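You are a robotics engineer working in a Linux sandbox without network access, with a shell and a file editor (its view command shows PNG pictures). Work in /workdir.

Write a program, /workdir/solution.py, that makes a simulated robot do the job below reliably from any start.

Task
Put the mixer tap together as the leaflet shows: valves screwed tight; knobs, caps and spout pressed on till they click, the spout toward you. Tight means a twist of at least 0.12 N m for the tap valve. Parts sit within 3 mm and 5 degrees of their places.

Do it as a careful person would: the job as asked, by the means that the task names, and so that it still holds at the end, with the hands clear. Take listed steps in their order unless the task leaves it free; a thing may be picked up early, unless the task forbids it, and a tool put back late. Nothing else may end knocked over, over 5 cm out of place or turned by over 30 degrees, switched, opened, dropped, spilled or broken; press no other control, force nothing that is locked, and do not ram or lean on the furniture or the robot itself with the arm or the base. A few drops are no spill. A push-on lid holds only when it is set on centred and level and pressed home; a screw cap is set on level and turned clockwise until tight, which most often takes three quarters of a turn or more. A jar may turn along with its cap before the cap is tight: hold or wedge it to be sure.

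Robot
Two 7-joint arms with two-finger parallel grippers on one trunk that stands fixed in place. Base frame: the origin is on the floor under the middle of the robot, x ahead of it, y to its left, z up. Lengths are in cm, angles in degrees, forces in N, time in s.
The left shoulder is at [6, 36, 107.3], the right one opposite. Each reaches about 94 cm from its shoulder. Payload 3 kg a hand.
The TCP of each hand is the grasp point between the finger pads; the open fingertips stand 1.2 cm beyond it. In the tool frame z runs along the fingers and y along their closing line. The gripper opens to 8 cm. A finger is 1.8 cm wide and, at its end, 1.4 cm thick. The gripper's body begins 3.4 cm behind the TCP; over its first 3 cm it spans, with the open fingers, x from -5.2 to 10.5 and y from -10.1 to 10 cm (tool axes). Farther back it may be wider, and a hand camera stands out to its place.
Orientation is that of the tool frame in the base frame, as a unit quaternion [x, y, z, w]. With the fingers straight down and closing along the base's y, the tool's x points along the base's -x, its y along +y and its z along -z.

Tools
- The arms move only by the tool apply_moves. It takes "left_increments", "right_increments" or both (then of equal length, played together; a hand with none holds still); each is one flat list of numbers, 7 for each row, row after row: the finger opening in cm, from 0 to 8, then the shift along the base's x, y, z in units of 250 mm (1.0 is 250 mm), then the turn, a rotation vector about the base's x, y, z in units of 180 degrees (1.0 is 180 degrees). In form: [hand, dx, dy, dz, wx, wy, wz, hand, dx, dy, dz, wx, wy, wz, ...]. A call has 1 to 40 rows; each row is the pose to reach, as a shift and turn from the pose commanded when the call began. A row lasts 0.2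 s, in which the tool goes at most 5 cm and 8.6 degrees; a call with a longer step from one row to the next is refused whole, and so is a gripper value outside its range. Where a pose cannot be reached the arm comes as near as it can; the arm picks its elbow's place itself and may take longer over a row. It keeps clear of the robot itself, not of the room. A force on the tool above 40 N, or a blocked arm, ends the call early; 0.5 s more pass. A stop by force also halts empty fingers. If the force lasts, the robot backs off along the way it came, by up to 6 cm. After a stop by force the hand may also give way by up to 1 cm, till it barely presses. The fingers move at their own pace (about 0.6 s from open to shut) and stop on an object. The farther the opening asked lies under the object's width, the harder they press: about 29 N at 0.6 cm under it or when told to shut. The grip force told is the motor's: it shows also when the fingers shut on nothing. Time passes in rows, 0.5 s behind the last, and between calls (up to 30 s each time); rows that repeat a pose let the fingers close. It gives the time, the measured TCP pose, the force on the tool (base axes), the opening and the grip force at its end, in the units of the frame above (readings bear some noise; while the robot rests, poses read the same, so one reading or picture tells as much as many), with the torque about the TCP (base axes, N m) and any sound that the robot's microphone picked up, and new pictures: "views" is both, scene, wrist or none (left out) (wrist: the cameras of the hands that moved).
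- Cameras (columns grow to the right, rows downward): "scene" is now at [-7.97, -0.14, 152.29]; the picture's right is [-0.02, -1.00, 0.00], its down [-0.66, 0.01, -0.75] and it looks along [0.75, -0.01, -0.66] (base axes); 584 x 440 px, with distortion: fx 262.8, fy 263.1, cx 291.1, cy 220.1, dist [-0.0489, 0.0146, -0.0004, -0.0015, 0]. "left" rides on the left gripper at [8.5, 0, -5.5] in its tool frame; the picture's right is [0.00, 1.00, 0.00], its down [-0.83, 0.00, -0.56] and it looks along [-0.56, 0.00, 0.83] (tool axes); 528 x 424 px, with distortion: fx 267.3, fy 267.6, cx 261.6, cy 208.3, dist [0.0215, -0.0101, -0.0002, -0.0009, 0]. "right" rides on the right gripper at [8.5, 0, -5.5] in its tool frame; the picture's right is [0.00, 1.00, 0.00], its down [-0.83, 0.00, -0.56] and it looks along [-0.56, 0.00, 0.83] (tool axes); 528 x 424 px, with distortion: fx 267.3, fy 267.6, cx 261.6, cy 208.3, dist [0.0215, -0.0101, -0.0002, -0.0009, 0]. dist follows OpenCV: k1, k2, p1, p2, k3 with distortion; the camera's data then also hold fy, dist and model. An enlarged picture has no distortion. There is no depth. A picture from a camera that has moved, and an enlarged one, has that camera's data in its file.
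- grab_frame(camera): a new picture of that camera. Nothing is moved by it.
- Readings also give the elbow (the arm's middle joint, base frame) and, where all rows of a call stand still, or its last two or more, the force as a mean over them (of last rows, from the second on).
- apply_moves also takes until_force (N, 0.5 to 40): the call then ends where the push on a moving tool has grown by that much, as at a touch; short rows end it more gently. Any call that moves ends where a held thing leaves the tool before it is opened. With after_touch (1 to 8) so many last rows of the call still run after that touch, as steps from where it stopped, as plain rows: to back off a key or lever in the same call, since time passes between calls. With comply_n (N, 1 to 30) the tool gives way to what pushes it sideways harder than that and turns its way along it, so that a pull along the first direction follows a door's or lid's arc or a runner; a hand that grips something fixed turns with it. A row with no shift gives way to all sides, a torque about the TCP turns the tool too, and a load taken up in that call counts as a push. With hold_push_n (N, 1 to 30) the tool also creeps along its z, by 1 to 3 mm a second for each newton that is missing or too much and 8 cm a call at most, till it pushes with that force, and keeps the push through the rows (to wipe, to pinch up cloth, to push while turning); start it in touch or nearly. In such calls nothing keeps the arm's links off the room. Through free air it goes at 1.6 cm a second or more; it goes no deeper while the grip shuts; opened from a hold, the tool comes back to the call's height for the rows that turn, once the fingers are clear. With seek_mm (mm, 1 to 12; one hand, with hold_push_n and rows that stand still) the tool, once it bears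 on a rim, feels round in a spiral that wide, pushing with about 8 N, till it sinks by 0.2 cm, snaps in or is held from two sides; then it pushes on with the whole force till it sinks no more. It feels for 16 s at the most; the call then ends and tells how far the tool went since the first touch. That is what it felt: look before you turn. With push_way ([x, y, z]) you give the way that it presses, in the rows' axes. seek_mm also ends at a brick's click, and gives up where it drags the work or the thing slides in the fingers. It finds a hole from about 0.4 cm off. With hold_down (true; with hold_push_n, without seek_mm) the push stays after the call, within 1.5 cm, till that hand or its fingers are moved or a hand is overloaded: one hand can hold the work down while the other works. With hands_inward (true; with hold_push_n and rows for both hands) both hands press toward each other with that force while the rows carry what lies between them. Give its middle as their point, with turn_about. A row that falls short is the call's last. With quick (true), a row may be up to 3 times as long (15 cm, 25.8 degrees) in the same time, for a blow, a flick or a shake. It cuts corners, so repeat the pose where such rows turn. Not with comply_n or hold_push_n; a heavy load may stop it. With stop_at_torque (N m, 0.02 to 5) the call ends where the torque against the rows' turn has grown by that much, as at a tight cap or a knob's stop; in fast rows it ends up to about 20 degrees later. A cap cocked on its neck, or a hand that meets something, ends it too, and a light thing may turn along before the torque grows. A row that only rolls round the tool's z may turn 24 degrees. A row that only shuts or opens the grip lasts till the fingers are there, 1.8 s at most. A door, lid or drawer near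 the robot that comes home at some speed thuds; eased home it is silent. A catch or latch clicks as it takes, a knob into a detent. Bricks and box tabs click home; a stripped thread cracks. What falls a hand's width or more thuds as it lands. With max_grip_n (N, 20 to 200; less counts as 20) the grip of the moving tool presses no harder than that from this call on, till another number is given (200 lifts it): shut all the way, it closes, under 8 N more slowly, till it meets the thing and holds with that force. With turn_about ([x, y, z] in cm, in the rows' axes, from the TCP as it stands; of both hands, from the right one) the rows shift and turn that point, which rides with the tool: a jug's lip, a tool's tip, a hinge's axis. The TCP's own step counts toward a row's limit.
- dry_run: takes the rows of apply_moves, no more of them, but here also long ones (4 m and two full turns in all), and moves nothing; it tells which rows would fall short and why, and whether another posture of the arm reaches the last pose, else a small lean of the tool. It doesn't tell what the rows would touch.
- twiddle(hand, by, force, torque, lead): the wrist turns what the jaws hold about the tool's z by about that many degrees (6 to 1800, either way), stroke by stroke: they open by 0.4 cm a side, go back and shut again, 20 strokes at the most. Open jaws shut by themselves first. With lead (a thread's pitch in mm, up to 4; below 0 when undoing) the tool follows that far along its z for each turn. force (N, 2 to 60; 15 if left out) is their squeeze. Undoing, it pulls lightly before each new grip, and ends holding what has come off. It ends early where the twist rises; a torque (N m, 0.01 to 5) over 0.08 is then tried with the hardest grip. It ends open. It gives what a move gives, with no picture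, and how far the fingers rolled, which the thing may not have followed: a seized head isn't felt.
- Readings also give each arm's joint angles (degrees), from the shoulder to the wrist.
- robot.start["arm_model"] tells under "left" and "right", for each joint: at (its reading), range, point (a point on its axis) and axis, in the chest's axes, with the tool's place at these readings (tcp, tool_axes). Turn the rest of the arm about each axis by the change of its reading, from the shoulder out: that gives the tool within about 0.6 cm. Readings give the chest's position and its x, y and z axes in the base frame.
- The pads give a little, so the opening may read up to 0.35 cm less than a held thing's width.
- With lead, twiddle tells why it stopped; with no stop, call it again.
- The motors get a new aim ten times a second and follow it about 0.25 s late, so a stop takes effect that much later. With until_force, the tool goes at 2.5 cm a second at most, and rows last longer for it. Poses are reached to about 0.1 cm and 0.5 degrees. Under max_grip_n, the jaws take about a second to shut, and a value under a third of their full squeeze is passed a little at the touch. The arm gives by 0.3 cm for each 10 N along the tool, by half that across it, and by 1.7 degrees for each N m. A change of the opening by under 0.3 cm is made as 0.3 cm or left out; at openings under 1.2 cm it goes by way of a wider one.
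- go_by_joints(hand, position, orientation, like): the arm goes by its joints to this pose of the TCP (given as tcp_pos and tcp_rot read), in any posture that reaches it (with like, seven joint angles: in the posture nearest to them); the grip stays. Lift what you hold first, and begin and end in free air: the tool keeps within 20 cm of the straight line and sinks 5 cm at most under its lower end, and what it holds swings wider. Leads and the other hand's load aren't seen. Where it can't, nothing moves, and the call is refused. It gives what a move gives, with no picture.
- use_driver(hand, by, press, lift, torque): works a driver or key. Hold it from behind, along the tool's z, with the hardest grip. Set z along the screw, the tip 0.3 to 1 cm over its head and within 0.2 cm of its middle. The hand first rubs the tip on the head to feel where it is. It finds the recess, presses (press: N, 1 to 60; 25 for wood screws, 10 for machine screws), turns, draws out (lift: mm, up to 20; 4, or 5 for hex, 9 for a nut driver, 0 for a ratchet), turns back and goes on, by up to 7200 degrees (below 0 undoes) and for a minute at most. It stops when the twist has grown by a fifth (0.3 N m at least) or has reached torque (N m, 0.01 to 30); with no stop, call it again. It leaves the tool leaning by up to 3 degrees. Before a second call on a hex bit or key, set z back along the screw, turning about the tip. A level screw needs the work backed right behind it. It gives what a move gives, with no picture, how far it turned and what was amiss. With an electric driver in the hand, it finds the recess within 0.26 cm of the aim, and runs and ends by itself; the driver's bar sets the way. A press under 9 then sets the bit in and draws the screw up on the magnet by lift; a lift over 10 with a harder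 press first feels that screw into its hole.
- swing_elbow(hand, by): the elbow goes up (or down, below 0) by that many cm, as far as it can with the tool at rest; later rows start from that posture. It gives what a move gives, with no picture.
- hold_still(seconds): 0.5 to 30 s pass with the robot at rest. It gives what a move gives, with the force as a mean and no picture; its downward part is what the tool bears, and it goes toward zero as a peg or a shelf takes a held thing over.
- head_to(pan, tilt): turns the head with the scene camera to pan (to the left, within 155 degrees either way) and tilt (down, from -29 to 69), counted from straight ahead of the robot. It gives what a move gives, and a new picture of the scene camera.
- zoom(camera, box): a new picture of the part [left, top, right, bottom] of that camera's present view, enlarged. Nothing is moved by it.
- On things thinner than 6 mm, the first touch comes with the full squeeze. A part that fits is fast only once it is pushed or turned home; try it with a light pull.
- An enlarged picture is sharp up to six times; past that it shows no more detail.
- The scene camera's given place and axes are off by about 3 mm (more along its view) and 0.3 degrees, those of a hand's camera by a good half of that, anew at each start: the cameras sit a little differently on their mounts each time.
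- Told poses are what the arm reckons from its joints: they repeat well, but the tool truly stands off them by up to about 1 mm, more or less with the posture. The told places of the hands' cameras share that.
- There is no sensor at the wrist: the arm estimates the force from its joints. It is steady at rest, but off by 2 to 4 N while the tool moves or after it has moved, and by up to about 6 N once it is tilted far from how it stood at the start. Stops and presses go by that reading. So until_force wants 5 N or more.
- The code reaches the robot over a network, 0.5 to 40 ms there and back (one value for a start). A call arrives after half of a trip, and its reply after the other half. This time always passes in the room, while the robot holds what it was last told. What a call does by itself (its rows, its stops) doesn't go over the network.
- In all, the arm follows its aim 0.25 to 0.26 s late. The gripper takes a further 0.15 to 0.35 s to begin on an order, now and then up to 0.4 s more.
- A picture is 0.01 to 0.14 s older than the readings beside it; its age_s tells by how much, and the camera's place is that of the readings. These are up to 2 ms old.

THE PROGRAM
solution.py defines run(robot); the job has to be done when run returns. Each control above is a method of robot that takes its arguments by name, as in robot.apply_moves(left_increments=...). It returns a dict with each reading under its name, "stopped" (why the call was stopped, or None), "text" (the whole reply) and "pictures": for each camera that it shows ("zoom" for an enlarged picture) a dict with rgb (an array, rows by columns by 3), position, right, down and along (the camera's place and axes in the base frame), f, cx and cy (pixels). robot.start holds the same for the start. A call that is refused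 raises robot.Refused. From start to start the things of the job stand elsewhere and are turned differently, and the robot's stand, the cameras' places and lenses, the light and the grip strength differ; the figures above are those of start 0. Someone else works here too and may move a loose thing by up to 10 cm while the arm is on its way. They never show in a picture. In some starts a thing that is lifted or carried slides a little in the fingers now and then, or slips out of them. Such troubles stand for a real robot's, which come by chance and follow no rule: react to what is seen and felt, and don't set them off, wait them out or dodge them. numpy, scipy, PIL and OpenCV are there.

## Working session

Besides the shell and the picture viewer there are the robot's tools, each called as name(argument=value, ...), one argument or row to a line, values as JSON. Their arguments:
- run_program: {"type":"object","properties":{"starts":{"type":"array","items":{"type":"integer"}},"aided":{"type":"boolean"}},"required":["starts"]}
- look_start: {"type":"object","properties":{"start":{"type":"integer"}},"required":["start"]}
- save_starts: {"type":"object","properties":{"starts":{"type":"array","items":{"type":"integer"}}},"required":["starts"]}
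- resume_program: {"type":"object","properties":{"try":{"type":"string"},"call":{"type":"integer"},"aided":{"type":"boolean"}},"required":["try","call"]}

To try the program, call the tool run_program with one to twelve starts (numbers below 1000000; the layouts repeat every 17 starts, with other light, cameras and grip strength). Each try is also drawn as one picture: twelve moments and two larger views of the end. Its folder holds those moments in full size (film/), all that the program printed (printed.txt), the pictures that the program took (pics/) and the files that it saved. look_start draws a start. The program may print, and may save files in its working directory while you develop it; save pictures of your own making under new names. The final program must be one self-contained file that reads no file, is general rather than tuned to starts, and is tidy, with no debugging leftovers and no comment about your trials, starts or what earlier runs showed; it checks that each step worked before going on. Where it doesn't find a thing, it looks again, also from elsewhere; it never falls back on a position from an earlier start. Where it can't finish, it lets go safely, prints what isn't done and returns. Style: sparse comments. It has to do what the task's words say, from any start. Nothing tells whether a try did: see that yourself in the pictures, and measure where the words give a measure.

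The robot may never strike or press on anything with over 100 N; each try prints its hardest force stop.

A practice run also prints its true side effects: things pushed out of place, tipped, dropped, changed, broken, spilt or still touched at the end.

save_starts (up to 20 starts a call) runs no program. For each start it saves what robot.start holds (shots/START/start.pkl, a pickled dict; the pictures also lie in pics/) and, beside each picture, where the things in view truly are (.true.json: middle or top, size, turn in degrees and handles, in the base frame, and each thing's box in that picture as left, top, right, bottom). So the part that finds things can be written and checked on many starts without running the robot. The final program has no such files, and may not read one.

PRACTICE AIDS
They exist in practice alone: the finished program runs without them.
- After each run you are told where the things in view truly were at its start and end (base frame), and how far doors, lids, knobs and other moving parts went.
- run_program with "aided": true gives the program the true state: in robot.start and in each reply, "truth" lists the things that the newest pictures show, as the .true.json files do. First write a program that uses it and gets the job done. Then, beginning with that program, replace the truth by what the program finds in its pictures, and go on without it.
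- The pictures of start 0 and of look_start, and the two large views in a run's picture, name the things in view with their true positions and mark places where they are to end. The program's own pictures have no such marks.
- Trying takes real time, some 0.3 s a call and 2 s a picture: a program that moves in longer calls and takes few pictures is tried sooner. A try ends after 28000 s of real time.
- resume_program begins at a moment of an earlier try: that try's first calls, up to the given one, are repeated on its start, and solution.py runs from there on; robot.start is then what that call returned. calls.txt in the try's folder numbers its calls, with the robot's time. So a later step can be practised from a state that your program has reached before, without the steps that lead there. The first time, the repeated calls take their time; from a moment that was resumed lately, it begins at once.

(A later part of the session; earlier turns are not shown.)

```bash
cd /workdir && cat src/85_fitter.py && cat src/80_job.py
```

```text
# ---------------------------------------------------------------- work at the tap

class Fitter(Handler):
    """Puts parts on their posts, makes them fast and checks them."""

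    def mark(self, hand, step, screens):
        """The middle of the step's post at its shoulder, as this hand's camera finds it."""
        post = self.bench.post(step.post)
        tall = [t for t in self.bench.stack(step.post) if t.kind in (VALVE, SHROUD, KNOB)]
        shape, pose = (tall[-1].kind.shape, tall[-1].pose) if tall else (POSTS[step.post], post)
        view = hand.look(pose.apply(shape.top * Z), 2.8)
        view.screens += screens + [(t.pose, t.kind.shape) for t in self.bench.stack(step.post) if t.pose is not pose]
        _, found = search([view], shape, [pose], grid(0.3, 0.3, 0, step=0.03), 0.03)
        support, found = refine([view], shape, found, [1, 1, 0.03, 0, 0, 0])
        note("mark", support, found.p - pose.p, pics=drawn([view], shape, found))
        return np.array([*(found if support > 0.25 else pose).p[:2], post.p[2]])

    def lower(self, hand, step, tool, facing):
        """Brings the held part down on its post, and gives the post's middle."""
        thing = hand.load
        planned = tool @ thing.held
        self.go(hand, tool + (self.bench.post(step.post).p[2] + step.clear + 2.2 - planned.p[2]) * Z)
        for aside in (0, 0, 0.12, -0.12):
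            pose = self.study(hand)
            if angle(pose.axis, Z) > 12:
                raise Trouble(f"the {thing.kind.name} has turned in the hand")
            foot = self.mark(hand, step, [(pose, thing.kind.shape)])
            rot = facing @ thing.held.r.T if thing.kind is SPOUT else swing(pose.axis, Z) @ hand.pose.r
            level = Pose(foot - rot @ thing.held.p + aside * unit(np.cross(rot[:, 1], Z)), rot)
            depth = self.bench.release_height(step, Grip(thing.kind, thing.held.inverse()))
            hand.mind_forearm(level + depth * Z, self.bench.relief())
            hand.line(level + (step.clear + 0.6) * Z, step=2)
            for jammed in (False, False, True):
                if jammed and not thing.kind.soft:
                    hand.seek()
                else:
                    reply = hand.descend(level + depth * Z, 8, 0.4)
                self.check_load(hand)
                note("in", brief(reply), hand.pose.p - level.p, depth, hand.reading("wrist_force"), tru(hand, thing.kind, hand.pose @ thing.held))
                if hand.pose.p[2] - level.p[2] < max(depth + 0.2, step.high + 0.4 * thing.kind.soft):
                    return foot
            hand.line(level + (step.clear + 2.2) * Z, step=2)
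        raise Trouble(f"the {thing.kind.name} doesn't go on")

    def fit(self, step, way):
        hand, thing, kind = way.hand, way.hand.load, step.kind
        hand.clicked = False
        foot = self.lower(hand, step, way.tool, self.bench.goal(step, 0).r)
        if kind in (KNOB, SPOUT) and not hand.press() and not self.holds_fast(hand):
            hand.line(hand.pose + 3 * Z, step=1)
            raise Trouble(f"the {kind.name} didn't click")
        self.let_go(hand)
        self.secure(hand, thing, step, foot)

    def secure(self, hand, thing, step, foot):
        """Makes a part on its post fast, and checks that it sits right."""
        kind, thing.step = thing.kind, step
        for _ in range(3):
            fast = True
            if kind is VALVE:
                fast = self.screw(hand, foot)
            elif kind in CAPS:
                fast = hand.clicked or self.push_home(hand, foot + (step.home + kind.shape.top) * Z)
            hand.line(hand.pose + 7 * Z, step=2.5)
            if not (self.inspect(hand, thing, step, foot) or self.inspect_from_above(hand, thing, step, foot)):
                self.lose(thing, "isn't on its post")
            note("seated", True, self.seated(thing, step, foot), fast)
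            if fast and self.seated(thing, step, foot):
                return
            if kind.shape is O_RING:
                hand = self.nudge(thing, step, foot)
            elif kind not in CAPS:
                break
        if kind is VALVE and fast:
            self.unscrew(hand, thing, foot)
        if not (kind in (KNOB, SPOUT, *CAPS) and fast):
            thing.step = None
            raise Trouble(f"the {kind.name} doesn't sit right")

    def look_on_post(self, thing, step):
        """A part that slipped over its post may have landed on it."""
        foot = self.bench.post(step.post).p
        hand = self.lookout(foot + step.home * Z, 24)
        if not (hand and self.inspect(hand, thing, step, foot)):
            thing.pose = None
        elif thing.kind not in (VALVE, KNOB, SPOUT, *CAPS):
            self.secure(hand, thing, step, foot)

    def holds_fast(self, hand):
        """Tries the held part with a light pull."""
        start = hand.pose
        hand.line(start + 0.9 * Z, step=0.2, until_force=8)
        fast = hand.reading("wrist_force")[2] < -5 and hand.pose.p[2] < start.p[2] + 0.8
        note("pull", fast, hand.pose.p - start.p, hand.reading("wrist_force"))
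        return fast

    def inspect(self, hand, thing, step, foot):
        """Measures a part on its post; tells whether it shows there."""
        kind = thing.kind
        pose = Pose(foot + step.home * Z, self.bench.goal(step, 0).r)
        view = hand.look(pose.apply(kind.middle), max(kind.size + 0.6, 3.6))
        knobs = [t for t in self.bench.stack(step.post) if t is not thing and t.kind is KNOB]
        view.screens += [(t.pose, t.kind.shape) for t in knobs]
        if step.home < 1 and kind is not SHROUD:
            view.screens.append((Pose(foot), POSTS[step.post]))
        if kind is INSERT:
            _, high = search([view], kind.shape, [pose + 4 * Z], grid(0.1, 0.1, 1.0, step=0.05), 0.03)
            top = high.apply(circle(0.6) + kind.shape.top * Z)
            stuck = view.painted("green", top) > 0.9 and high.p[2] > foot[2] - 0.6
            thing.pose = high if stuck else pose
            note("green", view.painted("green", foot + LIP * Z + circle(0.5)), stuck, tru(hand, kind, thing.pose), pics=[(view,)])
            return stuck or view.painted("green", foot + LIP * Z + circle(0.5)) > 0.2
        if kind is SPOUT:
            support, thing.pose = fit_standing_spout([view], pose.p, 0.1)
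            note("after", kind.name, support, 0.0, thing.pose.p - foot, thing.pose.r[:, 0], tru(hand, kind, thing.pose), pics=drawn([view], kind.shape, thing.pose))
            return support > 0.32
        if kind.shape is O_RING:
            poses = [pose] + [Pose(pose.p + off * heading(a) + 0.1 * Z, turn(heading(a + 90), 28 * off))
                              for off in (0.25, 0.5, 0.75) for a in range(0, 360, 20)]
            shifts, slack = grid(0.18, 0.18, 0.09, step=0.045), [0.3, 0.3, 0.1, 4, 4, 0]
        else:
            poses = [pose @ Pose(0 * Z, turn(Z, a)) for a in (range(0, 60, 10) if kind is VALVE else (0,))]
            shifts, slack = grid(0.09, 0.09, 0.6, step=0.045) + 0.3 * Z, [0.05, 0.05, 0.5, 4, 4, 10]
        fits = [search([view], kind.shape, poses, shifts, 0.03)]
        if kind is JUMPER:
            cocked = [about(pose, pose.p + 0.3 * Z, turn(axis, tilt)) for tilt in (9, 14, 19) for axis in circle(1, 18)]
            fits.append(search([view], kind.shape, cocked, shifts, 0.03, -0.06))
        support, thing.pose = refine([view], kind.shape, best_fit(fits)[1], slack)
        tint = view.painted(kind.colour, thing.pose.apply(kind.patch(thing.pose)))
        note("after", kind.name, support, tint, thing.pose.p - foot, thing.pose.axis, tru(hand, kind, thing.pose), pics=drawn([view], kind.shape, thing.pose))
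        return support > 0.22 and (kind.colour in ("grey", "white", "brass") or tint > 0.3)

    def inspect_from_above(self, hand, thing, step, foot):
        return self.lookout(foot + step.home * Z, 24, [hand]) and self.inspect(hand, thing, step, foot)

    def seated(self, thing, step, foot):
        miss = thing.pose.p - foot - step.home * Z
        return miss[2] < 0.2 and norm(miss[:2]) < 0.22 and angle(thing.pose.axis, Z) < 4

    def nudge(self, thing, step, foot):
        """Centres a ring that rides on the post's lip; gives the hand that did it."""
        offset = thing.pose.p - foot + 0.3 * thing.pose.axis
        way = Planner(self.bench, self.hands, step, thing).astride(foot + 0.08 * Z, offset)
        note("nudge", offset, way.cost)
        if way.cost > HOPELESS:
            raise Trouble(f"the {thing.kind.name} can't be centred")
        hand = way.hand
        self.park(self.other(hand))
        hand.grip = ASTRIDE
        self.go(hand, way.tool + 5 * Z)
        hand.line(way.tool, step=1, until_force=8)
        hand.ease(3.0)
        hand.jaws(4.3)
        return hand

    def push_home(self, hand, top):
        """Presses on the top of a part with the shut fingertips; tells whether it clicked."""
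        rot = hand.pose.r
        tips = TIPS @ rot.T
        edge = tips.mean(0) if np.ptp(tips[:, 2]) < 0.1 else 0.3 * tips.mean(0) + 0.7 * tips[tips[:, 2].argmin()]
        touch = Pose(top - [*edge[:2], tips[:, 2].min()], rot)
        hand.line(Pose([*hand.pose.p[:2], touch.p[2] + 1.2], rot), step=1.5)
        hand.jaws(0)
        hand.line(touch + 1.2 * Z)
        hand.descend(touch + -0.2 * Z, 8, 0.4)
        hand.press()
        hand.grip = 4.0
        return hand.clicked

    def twiddle(self, hand, foot, by, **options):
        """Takes the valve by its hexagon, with the wrist in the middle of its range, and turns it."""
        hand.jaws(3.5)
        hand.line(Pose([*foot[:2], max(hand.pose.p[2], foot[2] + 3.4)], swing(hand.pose.axis, -Z) @ hand.pose.r))
        wanted = (hand.arm.low[6] + hand.arm.high[6]) / 2 + 30 * np.sign(by)
        roll = (wanted - hand.joints[6]) * (hand.arm.forward(hand.joints[None])[3][0, 6] @ hand.pose.axis)
        hand.play([hand.pose @ Pose(0 * Z, turn(Z, a)) for a in np.linspace(0, roll, 2 + int(abs(roll) / 15))])
        hand.descend(Pose(foot + 2.65 * Z, hand.pose.r), 8, 1)
        q0 = hand.joints
        reply = hand.call("twiddle", hand=hand.name, by=by, lead=1.5 * float(np.sign(by)), **options)
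        hand.grip = min(hand.opening, 8.0)
        note("twiddle", brief(reply), hand.pose.p - foot, hand.opening, q0.round(), hand.joints.round())
        return reply["text"]

    def screw(self, hand, foot):
        """Tells whether the valve came tight."""
        return any("rose to the torque" in self.twiddle(hand, foot, 1400, force=15, torque=0.2) for _ in range(2))

    def unscrew(self, hand, thing, foot):
        self.twiddle(hand, foot, -1300, force=25)
        hand.jaws(3.5)
        hand.line(hand.pose + 7 * Z, step=2.5)
        self.inspect(hand, thing, thing.step, foot)
# ---------------------------------------------------------------- handling parts

class Handler(Scout):
    """Picks parts up, sets them down and passes them from hand to hand."""

    def __init__(self, robot):
        super().__init__(robot)
        self.clue = None
        self.failed_meetings = []

    def holder(self):
        return next((hand for hand in self.hands if hand.load), None)

    def lose(self, thing, why):
        """Marks a thing as missing, to be looked for near where it was."""
        for hand in self.hands:
            if hand.load is thing:
                hand.load, thing.pose = None, hand.pose @ thing.held
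                hand.jaws(hand.opening + 1.2)
        self.clue = thing.middle
        thing.pose = thing.held = thing.step = None
        raise Trouble(f"the {thing.kind.name} {why}")

    def check_load(self, hand):
        if hand.load and (hand.dropped or hand.opening < hand.least_opening):
            self.lose(hand.load, "slipped out of the hand")

    def go(self, hand, goal):
        try:
            super().go(hand, goal)
        finally:
            self.check_load(hand)

    def sight(self, hand, thing):
        """Measures where a loose thing lies, from just above it."""
        kind, bench = thing.kind, self.bench
        view = hand.look(thing.middle, kind.size + 1.2)
        view.screens += bench.screens(thing.middle, thing)
        support, pose = settle([view], kind.shape, thing.pose, 1.1)
        if kind is SPOUT and upright(pose):
            poses = [about(pose, pose.p, turn(Z, a)) for a in range(-20, 21, 4)]
            support, pose = best_fit(refine([view], kind.shape, p, [0.3, 0.3, 0.05, 3, 3, 5]) for p in poses)
        note("sight", kind.name, support, pose.p, pose.p - thing.pose.p, pose.axis, tru(hand, kind, pose), pics=drawn([view], kind.shape, pose))
        if support < (0.27 if upright(pose) else 0.2):
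            for other in [t for t in bench.things if t is not thing and bench.on_rack(t) and bench.on_rack(thing)]:
                other.pose = None
            self.lose(thing, "is no longer where it was")
        if bench.on_rack(thing):
            bench.shift_rack((pose.p - thing.pose.p) * [1, 1, 0])
        thing.pose, thing.sighted = resting(kind, pose), True

    def sight_neighbours(self, hand, thing):
        bench = self.bench
        near = [t for t in bench.standing(thing) if t.loose and not t.sighted and not bench.on_rack(t)
                and norm(t.middle - thing.middle) < 11]
        view = hand.look(thing.middle, 13) if near else None
        for other in near:
            view.screens = [(hand.pose, Gripper(hand.opening))] + bench.screens(other.middle, other)
            if shown_share(view, other.kind.shape, other.pose) > 0.8:
                support, pose = settle([view], other.kind.shape, other.pose, 0.7, (4, 3, 2))
                note("neighbour", other.kind.name, support, pose.p - other.pose.p, tru(hand, other.kind, pose), pics=drawn([view], other.kind.shape, pose))
                if support > 0.35:
                    other.pose, other.sighted = resting(other.kind, pose), True

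    def room_for(self, hand, thing, tool):
        pos, rot = tool.p[None], tool.r[None]
        if hand.arm.overreach(pos, rot)[0] > 0.3:
            return -1.0
        return self.bench.relief(thing).room(pos, rot, FINE_SKIN + hand.grip / 2 * FINE_SPREAD)[0]

    def pick(self, thing, way):
        """Picks the thing up, unless a close look calls for a new plan."""
        hand, kind, grip, planned, known = way.hand, thing.kind, way.grip, thing.pose, thing.sighted
        self.park(self.other(hand))
        hand.grip = min(grip.wide, 8.0)
        expected = self.room_for(hand, thing, way.tool)
        self.go(hand, way.tool + HOVER * Z)
        self.sight(hand, thing)
        if expected < 1.5:
            self.sight_neighbours(hand, thing)
        tool = thing.pose @ planned.inverse() @ way.tool
        room = self.room_for(hand, thing, tool)
        if room < (min(0.1, expected - 0.05) if known else min(0.5, expected)):
            note("replan", room, expected)
            return
        if kind.shape is O_RING and not any(lies_on(kind, thing.pose, t) for t in self.bench.standing()):
            tool += (0.1 if self.bench.over_ridge(thing, tool) else -0.07) * Z
        hand.mind_forearm(tool, self.bench.relief(thing))
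        hand.line(tool + 4 * Z, hold=0)
        hand.land(tool + -0.1 * min(thing.misses, 2) * Z)
        note("down", hand.pose.p - tool.p, room, hand.reading("wrist_force"), self.bench.over_ridge(thing, tool))
        if not hand.at(tool, 0.35):
            thing.blocked.append(tool)
            raise Trouble(f"the hand didn't get down to the {kind.name}")
        hand.shut(grip.width)
        note("grip", hand.opening, grip.width, hand.reading("grip_force"))
        least, most = (1.19, 3.1) if kind.soft else (1.6, 5) if grip.rough else (grip.width - 0.55, grip.width + 0.5)
        if not max(least, 0.25) < hand.opening < most:
            thing.misses += 1
            hand.jaws(grip.wide)
            raise Trouble(f"the jaws didn't close on the {kind.name}")
        held = hand.pose.inverse() @ thing.pose
        thing.rough = grip.rough
        hand.take_on(thing, held if grip.rough else centred(kind, held))
        if kind is SPOUT and upright(thing.pose):
            self.draw_spout(hand, thing.pose)
        else:
            hand.line(hand.pose + 3 * Z, step=1.5)
        self.check_load(hand)

    def draw_spout(self, hand, pose):
        """The spout jams in its socket and lifts the rack, unless it is tipped back and rocked."""
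        start, centre, thing = hand.pose, pose.apply(1.05 * Z), hand.load
        tipped = about(start, centre, turn(pose.r[:, 1], -2) @ swing(pose.axis, Z))
        hand.line(tipped)
        hand.play([about(tipped, centre, turn(pose.r[:, 0], 2 * np.sin(i * np.pi / 4))) + i / 12 * Z
                   for i in (*range(33), 32)])
        self.check_load(hand)
        if pose.p[2] < self.bench.table + 2:
            lifted = hand.pose @ thing.held
            view = hand.look(lifted.apply(2 * Z), 5)
            view.screens.append((lifted, SPOUT.shape))
            along, stays = (search([view], SPOUT_SOCKET, [p], grid(0.3, 0.3, 0.2, step=0.1), 0.05)[0]
                            for p in (lifted, Pose(pose.p)))
            note("rack", along, stays, pics=[(view,)])
            if along > max(stays, 0.12):
                hand.descend(tipped, 10, 0.3)
                hand.line(start)
                self.let_go(hand)
                raise Trouble("the rack came up with the spout")
        hand.line(hand.pose + 2 * Z, step=1)

    def study(self, hand):
        """Measures how a rigid part sits in the hand, if its body shows, and gives the part's pose."""
        self.check_load(hand)
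        thing = hand.load
        kind, shape, pose = thing.kind, thing.kind.shape, hand.pose @ thing.held
        if kind.soft:
            return pose
        if kind is SPOUT and abs(thing.held.r[1, 1]) > 0.95:
            view = hand.look(pose.apply(3.5 * Z), 5)
        else:
            view = hand.look(pose.apply(kind.middle), kind.size + 0.8)
        if np.sum(outline(view, shape, pose, 0.3)[0][:, 2] < shape.top) < 10:
            return pose
        axes = hand.pose.r

        def fitted(rough, slack):
            return best_fit(refine([view], shape, rough, slack, axes, r) for r in ((4, 3, 2), (12, 8, 6, 4, 3, 2)))

        poses = [about(pose, pose.p, turn(pose.axis, a)) for a in (range(0, 60, 10) if kind is VALVE else (0,))]
        _, near = search([view], shape, poses, grid(0.15, 0, 0, step=0.03) @ axes.T, 0.03)
        support, near = fitted(near, [0.1, 0.05, 0.02, 1, 1, 3])
        pad = hand.pose.apply(PAD)
        poses = [about(near, pad, turn(axes[:, 1], a)) for a in range(-24, 25, 4)]
        _, far = search([view], shape, poses, grid(0.8, 0, 0.8, step=0.05) @ axes.T, 0.04)
        better, far = fitted(far, [0.3, 0.05, 0.3, 1, 5, 3])
        i = hand.pose.inverse()
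        note("held", kind.name, hand.opening, thing.held.p, support, (i @ near).p, (i @ near).axis, better, (i @ far).p, (i @ far).axis, tru(hand, kind, near), "x", axes[:, 0], pics=drawn([view], shape, near) + drawn([view], shape, far))
        if better > max(0.4, (1.1 if norm(far.p - near.p) > 0.25 else 1.4) * support):
            note("slid", far.p - pose.p)
            pose = far
        elif support > 0.15:
            pose = near
        thing.held = hand.pose.inverse() @ pose
        return pose

    def let_go(self, hand):
        thing = hand.load
        for opening in (2.2, 2.8, 3.7) if thing.kind.soft else (hand.opening + 0.4, hand.opening + 1.2):
            hand.jaws(opening)
        thing.pose, thing.held, thing.sighted, hand.load = hand.pose @ thing.held, None, False, None

    def set_down(self, way):
        hand, thing = way.hand, way.hand.load
        planned = way.tool @ thing.held
        self.go(hand, way.tool + 3 * Z)
        pose = hand.pose @ thing.held if thing.rough else self.study(hand)
        tool = about(hand.pose, pose.p, swing(pose.axis, planned.axis)) + (planned.p - pose.p)
        hand.descend(tool + 0.08 * Z, 8, 0.7)
        self.check_load(hand)
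        self.let_go(hand)
        thing.pose = planned + (self.bench.table - planned.apply(thing.kind.skin)[:, 2].min()) * Z * upright(planned)
        hand.line(hand.pose + 4 * Z)
        if thing.kind is SPOUT and abs(planned.r[2, 1]) < 0.98:
            self.clue, thing.pose = thing.middle, None

    def hand_over(self, planner, way):
        taker, giver = way.hand, self.other(way.hand)
        thing, kind = giver.load, giver.load.kind
        meeting = next((m for m in planner.meetings(giver, way)
                        if all(norm(m.p - f.p) > 9 or norm(m.r - f.r) > 0.6 for f in self.failed_meetings)), None)
        if meeting is None:
            self.failed_meetings.clear()
            raise Trouble("the hands can't meet")
        note("meet", meeting.p, meeting.axis, meeting.r[:, 0])
        self.failed_meetings.append(meeting)
        self.go(giver, meeting)
        self.study(giver)
        pose = giver.pose @ centred(kind, thing.held)
        taker.grip = min(way.grip.wide, 8.0)
        tool = pose @ way.grip.pose
        self.go(taker, tool + -12 * tool.axis)
        try:
            pose = self.take(taker, giver, way.grip, pose)
        except Trouble:
            taker.jaws(way.grip.wide)
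            taker.line(tool + -12 * tool.axis)
            raise
        self.failed_meetings.pop()
        taker.take_on(thing, centred(kind, taker.pose.inverse() @ pose))
        giver.load, thing.pose = None, Pose(thing.pose.p)
        giver.jaws(giver.opening + 1.6)
        giver.line(giver.pose + -9 * giver.pose.axis)
        self.park(giver)

    def take(self, taker, giver, grip, pose):
        """Closes one hand on the part that the other offers; gives the part's pose."""
        kind, tool = giver.load.kind, pose @ grip.pose
        taker.line(tool + -4 * tool.axis)
        self.check_load(giver)
        view = taker.look(pose.apply(kind.middle), kind.size + 1.1)
        view.screens.append((giver.pose, Gripper(giver.opening)))
        offered = giver.pose @ giver.load.held
        _, seen = search([view], kind.shape, [offered], grid(0.4, 0.4, 0.4, step=0.05), 0.04)
        support, seen = refine([view], kind.shape, seen, [0.15, 0.15, 0.15, 1, 1, 1])
        note("offer", support, seen.p - offered.p, seen.axis - offered.axis, pics=drawn([view], kind.shape, seen))
        if support > 0.2:
            pose = seen @ offered.inverse() @ pose
        tool = pose @ grip.pose
        taker.line(tool + -2.5 * tool.axis, hold=0)
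        taker.line(tool, step=1.5, until_force=10)
        if not taker.at(tool, 0.3):
            raise Trouble("the hands didn't meet")
        taker.shut(grip.width)
        note("took", taker.opening, taker.reading("wrist_force"), giver.reading("wrist_force"))
        if abs(taker.opening - grip.width + 0.1) > 0.35:
            raise Trouble(f"the other hand didn't get hold of the {kind.name}")
        return pose
```

```bash
cd /workdir && cat runs/054_start108/printed.txt; ls runs/054_start108; ls runs/054_start108/pics | wc -l; sed -n 1,260p runs/054_start108/calls.txt | cut -c1-150
```

```text
Trying again: the washer jumper slipped out of the hand.
Trying again: the washer jumper is no longer where it was.
Trying again: the valve seal slipped out of the hand.
Trying again: the valve seal slipped out of the hand.
Trying again: the valve seal doesn't sit right.
Trying again: the tap valve doesn't go on.
Trying again: the tap valve doesn't go on.
Trying again: the tap valve doesn't go on.
Trying again: the tap valve doesn't go on.
Trying again: the tap valve doesn't go on.
Trying again: the tap valve doesn't go on.
Trying again: the tap valve doesn't go on.
Stopped: the tap valve doesn't go on.
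Not fitted: tap valve, valve shroud, valve shroud, tap knob, tap knob, red index cap, blue index cap, swan-neck spout.
calls.txt
film
film.png
pics
printed.txt
solution.py
292
1 1.4 s apply_moves
2 2.5 s apply_moves
3 2.5 s zoom
4 2.5 s zoom
5 4.5 s apply_moves
6 5.6 s apply_moves
7 5.6 s zoom
8 7.6 s apply_moves
9 8.7 s apply_moves
10 8.7 s zoom
11 8.8 s zoom
12 10.3 s apply_moves
13 11.4 s apply_moves
14 11.4 s zoom
15 16.8 s apply_moves
16 19.2 s apply_moves
17 21.7 s go_by_joints
18 24.1 s apply_moves
19 25.3 s head_to
20 25.3 s zoom
21 25.3 s zoom
22 25.4 s zoom
23 25.4 s zoom
24 26.6 s zoom
25 26.6 s zoom
26 32.8 s go_by_joints
27 34.8 s apply_moves
28 34.8 s zoom
29 40.2 s apply_moves
30 40.2 s zoom
31 42.8 s apply_moves
32 45.6 s go_by_joints
33 47.1 s apply_moves
34 51.2 s go_by_joints
35 53.4 s apply_moves
36 53.4 s zoom
37 59.1 s apply_moves
38 60.2 s apply_moves
39 60.3 s zoom
40 93.8 s apply_moves
41 94.9 s apply_moves
42 96.2 s apply_moves
43 98.8 s apply_moves
44 100.3 s apply_moves
45 101.2 s apply_moves
46 104.1 s apply_moves
47 107.7 s go_by_joints
48 109.3 s apply_moves
49 112.0 s apply_moves
50 115.5 s go_by_joints
51 117.7 s apply_moves
52 118.8 s apply_moves
53 120.2 s apply_moves
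54 122.7 s apply_moves
55 124.2 s apply_moves
56 125.1 s apply_moves
57 143.4 s apply_moves
58 143.5 s zoom
59 144.5 s apply_moves
60 147.2 s apply_moves
61 149.2 s apply_moves
62 150.3 s apply_moves
63 151.4 s apply_moves
64 157.8 s apply_moves
65 157.8 s zoom
66 158.2 s zoom
67 159.4 s apply_moves
68 160.9 s apply_moves
69 162.5 s apply_moves
70 164.1 s apply_moves
71 165.4 s apply_moves
72 165.4 s zoom
73 170.2 s apply_moves
74 173.4 s go_by_joints
75 175.0 s apply_moves
76 177.1 s apply_moves
77 180.8 s go_by_joints
78 183.4 s apply_moves
79 183.4 s zoom
80 184.6 s apply_moves
81 187.3 s apply_moves
82 189.4 s apply_moves
83 190.6 s apply_moves
84 191.7 s apply_moves
85 195.6 s apply_moves
86 195.6 s zoom
87 196.3 s zoom
88 197.5 s apply_moves
89 200.8 s apply_moves
90 202.0 s apply_moves
91 203.3 s apply_moves
92 204.6 s apply_moves
93 204.6 s zoom
94 212.8 s apply_moves
95 216.4 s go_by_joints
96 218.0 s apply_moves
97 220.5 s apply_moves
98 223.3 s go_by_joints
99 226.1 s apply_moves
100 226.2 s zoom
101 227.3 s apply_moves
102 230.0 s apply_moves
103 232.5 s apply_moves
104 233.6 s apply_moves
105 234.7 s apply_moves
106 237.0 s apply_moves
107 238.3 s apply_moves
108 239.6 s apply_moves
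109 244.8 s apply_moves
110 244.8 s zoom
111 250.6 s apply_moves
112 250.6 s zoom
113 256.4 s apply_moves
114 258.7 s apply_moves
115 258.7 s zoom
116 261.4 s apply_moves
117 263.1 s go_by_joints
118 265.5 s apply_moves
119 265.5 s zoom
120 279.1 s apply_moves
121 279.1 s zoom
122 280.1 s apply_moves
123 282.9 s apply_moves
124 285.5 s apply_moves
125 286.7 s apply_moves
126 287.8 s apply_moves
127 292.0 s apply_moves
128 292.1 s zoom
129 292.6 s zoom
130 293.7 s apply_moves
131 295.4 s apply_moves
132 296.9 s apply_moves
133 298.5 s apply_moves
134 299.8 s apply_moves
135 299.8 s zoom
136 305.1 s apply_moves
137 310.0 s go_by_joints
138 311.6 s apply_moves
139 314.7 s apply_moves
140 318.3 s go_by_joints
141 320.9 s apply_moves
142 320.9 s zoom
143 322.5 s apply_moves
144 327.4 s apply_moves
145 327.4 s zoom
146 332.0 s apply_moves
147 332.1 s zoom
148 337.5 s apply_moves
149 337.6 s zoom
150 343.1 s apply_moves
151 343.2 s zoom
152 359.5 s apply_moves
153 363.9 s go_by_joints
154 365.5 s apply_moves
155 369.7 s go_by_joints
156 373.3 s apply_moves
157 373.3 s zoom
158 374.4 s apply_moves
159 377.2 s apply_moves
160 379.6 s apply_moves
161 380.7 s apply_moves
162 381.8 s apply_moves
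163 385.3 s apply_moves
164 385.3 s zoom
165 385.8 s zoom
166 387.1 s apply_moves
167 388.5 s apply_moves
168 389.8 s apply_moves
169 391.7 s apply_moves
170 393.1 s apply_moves
171 394.4 s apply_moves
172 394.4 s zoom
173 423.0 s apply_moves
174 426.6 s go_by_joints
175 428.2 s apply_moves
176 430.9 s apply_moves
177 433.5 s go_by_joints
178 436.3 s apply_moves
179 436.3 s zoom
180 437.5 s apply_moves
181 440.3 s apply_moves
182 442.8 s apply_moves
183 443.9 s apply_moves
184 445.1 s apply_moves
185 462.0 s apply_moves
186 464.2 s apply_moves
187 465.9 s apply_moves
188 467.2 s apply_moves
189 471.2 s apply_moves
190 471.2 s zoom
191 474.7 s apply_moves
192 474.7 s zoom
193 478.8 s apply_moves
194 478.9 s zoom
195 484.3 s apply_moves
196 484.3 s zoom
197 516.2 s apply_moves
198 521.1 s go_by_joints
199 522.7 s apply_moves
200 525.0 s apply_moves
201 528.7 s go_by_joints
202 531.4 s apply_moves
203 531.5 s zoom
204 532.7 s apply_moves
205 535.5 s apply_moves
206 538.0 s apply_moves
207 539.1 s apply_moves
208 540.2 s apply_moves
209 545.7 s apply_moves
210 545.7 s zoom
211 546.9 s apply_moves
212 548.5 s apply_moves
213 549.8 s apply_moves
214 551.1 s apply_moves
215 556.1 s apply_moves
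216 556.2 s zoom
217 559.2 s apply_moves
218 559.2 s zoom
219 563.1 s apply_moves
220 563.1 s zoom
221 565.2 s apply_moves
222 565.3 s zoom
223 571.4 s apply_moves
224 574.1 s apply_moves
225 576.4 s apply_moves
226 577.8 s apply_moves
227 579.1 s apply_moves
228 579.1 s zoom
229 583.5 s apply_moves
230 586.2 s apply_moves
231 588.3 s apply_moves
232 589.8 s apply_moves
233 591.1 s apply_moves
234 591.2 s zoom
235 595.3 s apply_moves
236 598.0 s apply_moves
237 600.4 s apply_moves
238 601.9 s apply_moves
239 603.2 s apply_moves
240 631.7 s apply_moves
241 634.8 s go_by_joints
242 636.4 s apply_moves
243 638.8 s apply_moves
244 641.0 s go_by_joints
245 643.8 s apply_moves
246 643.8 s zoom
247 644.9 s apply_moves
248 647.7 s apply_moves
249 650.2 s apply_moves
250 651.3 s apply_moves
251 652.4 s apply_moves
252 664.7 s apply_moves
253 666.6 s apply_moves
254 668.4 s apply_moves
255 669.7 s apply_moves
256 671.2 s apply_moves
257 672.2 s apply_moves
258 687.8 s apply_moves
259 690.0 s go_by_joints
260 691.6 s apply_moves
```

```bash
cd /workdir && cat ps.py && python ps.py 054_start108 156 260 0.45 && sed -n 260,340p runs/054_start108/calls.txt | tr '\n' ';'
```

```text
import sys,glob,cv2,numpy as np
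# ps.py run a b [scale]: sheet of the program's own pictures between two call numbers
run=sorted(glob.glob(f'/workdir/runs/{sys.argv[1]}*'))[0]; a,b=int(sys.argv[2]),int(sys.argv[3]); sc=float(sys.argv[4]) if len(sys.argv)>4 else .38
ims=[]
for f in sorted(glob.glob(f'{run}/pics/*zoom.png'),key=lambda f:int(f.split('/')[-1].split('_')[0])):
    n=int(f.split('/')[-1].split('_')[0])
    if a<=n<=b:
        t=cv2.resize(cv2.imread(f),(int(528*sc),int(425*sc)),interpolation=cv2.INTER_AREA); cv2.putText(t,str(n),(3,13),0,.45,(0,255,255),1,cv2.LINE_AA); ims.append(t)
nc=min(len(ims),int(1610/(528*sc)))
while len(ims)%nc: ims.append(0*ims[0])
cv2.imwrite('/workdir/tmp/a.png',np.vstack([np.hstack(ims[i:i+nc]) for i in range(0,len(ims),nc)])); print(len(ims))
24
260 691.6 s apply_moves;261 695.9 s go_by_joints;262 698.7 s apply_moves;263 698.7 s zoom;264 699.9 s apply_moves;265 702.6 s apply_moves;266 704.4 s apply_moves;267 705.5 s apply_moves;268 706.7 s apply_moves;269 707.8 s apply_moves;270 713.9 s apply_moves;271 713.9 s zoom;272 715.1 s apply_moves;273 717.4 s apply_moves;274 718.9 s apply_moves;275 720.0 s apply_moves;276 721.5 s apply_moves;277 722.9 s apply_moves;278 722.9 s zoom;279 730.1 s apply_moves;280 732.9 s apply_moves;281 735.2 s apply_moves;282 736.5 s apply_moves;283 737.8 s apply_moves;284 737.8 s zoom;285 742.1 s apply_moves;286 744.9 s apply_moves;287 747.0 s apply_moves;288 748.5 s apply_moves;289 749.8 s apply_moves;290 749.8 s zoom;291 763.8 s apply_moves;292 763.8 s zoom;293 775.2 s apply_moves;294 778.7 s apply_moves;295 778.7 s zoom;296 779.9 s apply_moves;297 782.6 s apply_moves;298 784.6 s apply_moves;299 785.7 s apply_moves;300 786.8 s apply_moves;301 792.7 s apply_moves;302 794.7 s apply_moves;303 794.7 s zoom;304 795.8 s apply_moves;305 797.5 s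 apply_moves;306 798.7 s apply_moves;307 799.8 s apply_moves;308 801.1 s apply_moves;309 802.4 s apply_moves;310 802.5 s zoom;311 806.2 s apply_moves;312 809.9 s go_by_joints;313 811.5 s apply_moves;314 813.7 s apply_moves;315 817.5 s go_by_joints;316 820.3 s apply_moves;317 820.3 s zoom;318 821.4 s apply_moves;319 824.2 s apply_moves;320 826.6 s apply_moves;321 827.7 s apply_moves;322 828.9 s apply_moves;323 834.2 s apply_moves;324 834.2 s zoom;325 834.9 s zoom;326 836.1 s apply_moves;327 837.2 s apply_moves;328 838.3 s apply_moves;329 839.9 s apply_moves;330 841.2 s apply_moves;331 841.2 s zoom;332 858.2 s apply_moves;333 858.3 s zoom;334 860.2 s apply_moves;335 862.9 s apply_moves;336 864.8 s apply_moves;337 865.9 s apply_moves;338 867.0 s apply_moves;339 875.0 s apply_moves;340 875.1 s zoom;
```

View /workdir/tmp/a.png

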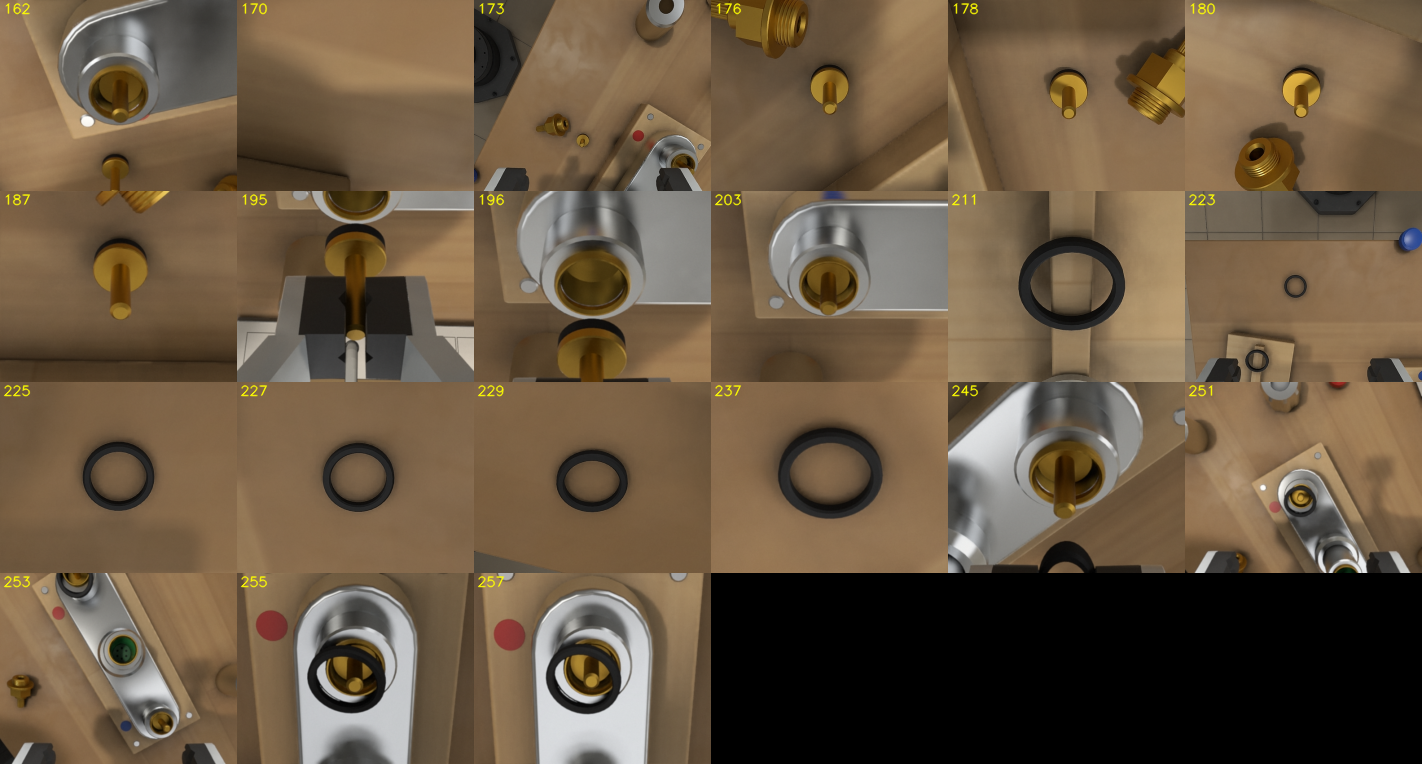

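```bash
cd /workdir && python ps.py 054_start108 255 400 0.45
```

```text
24
```

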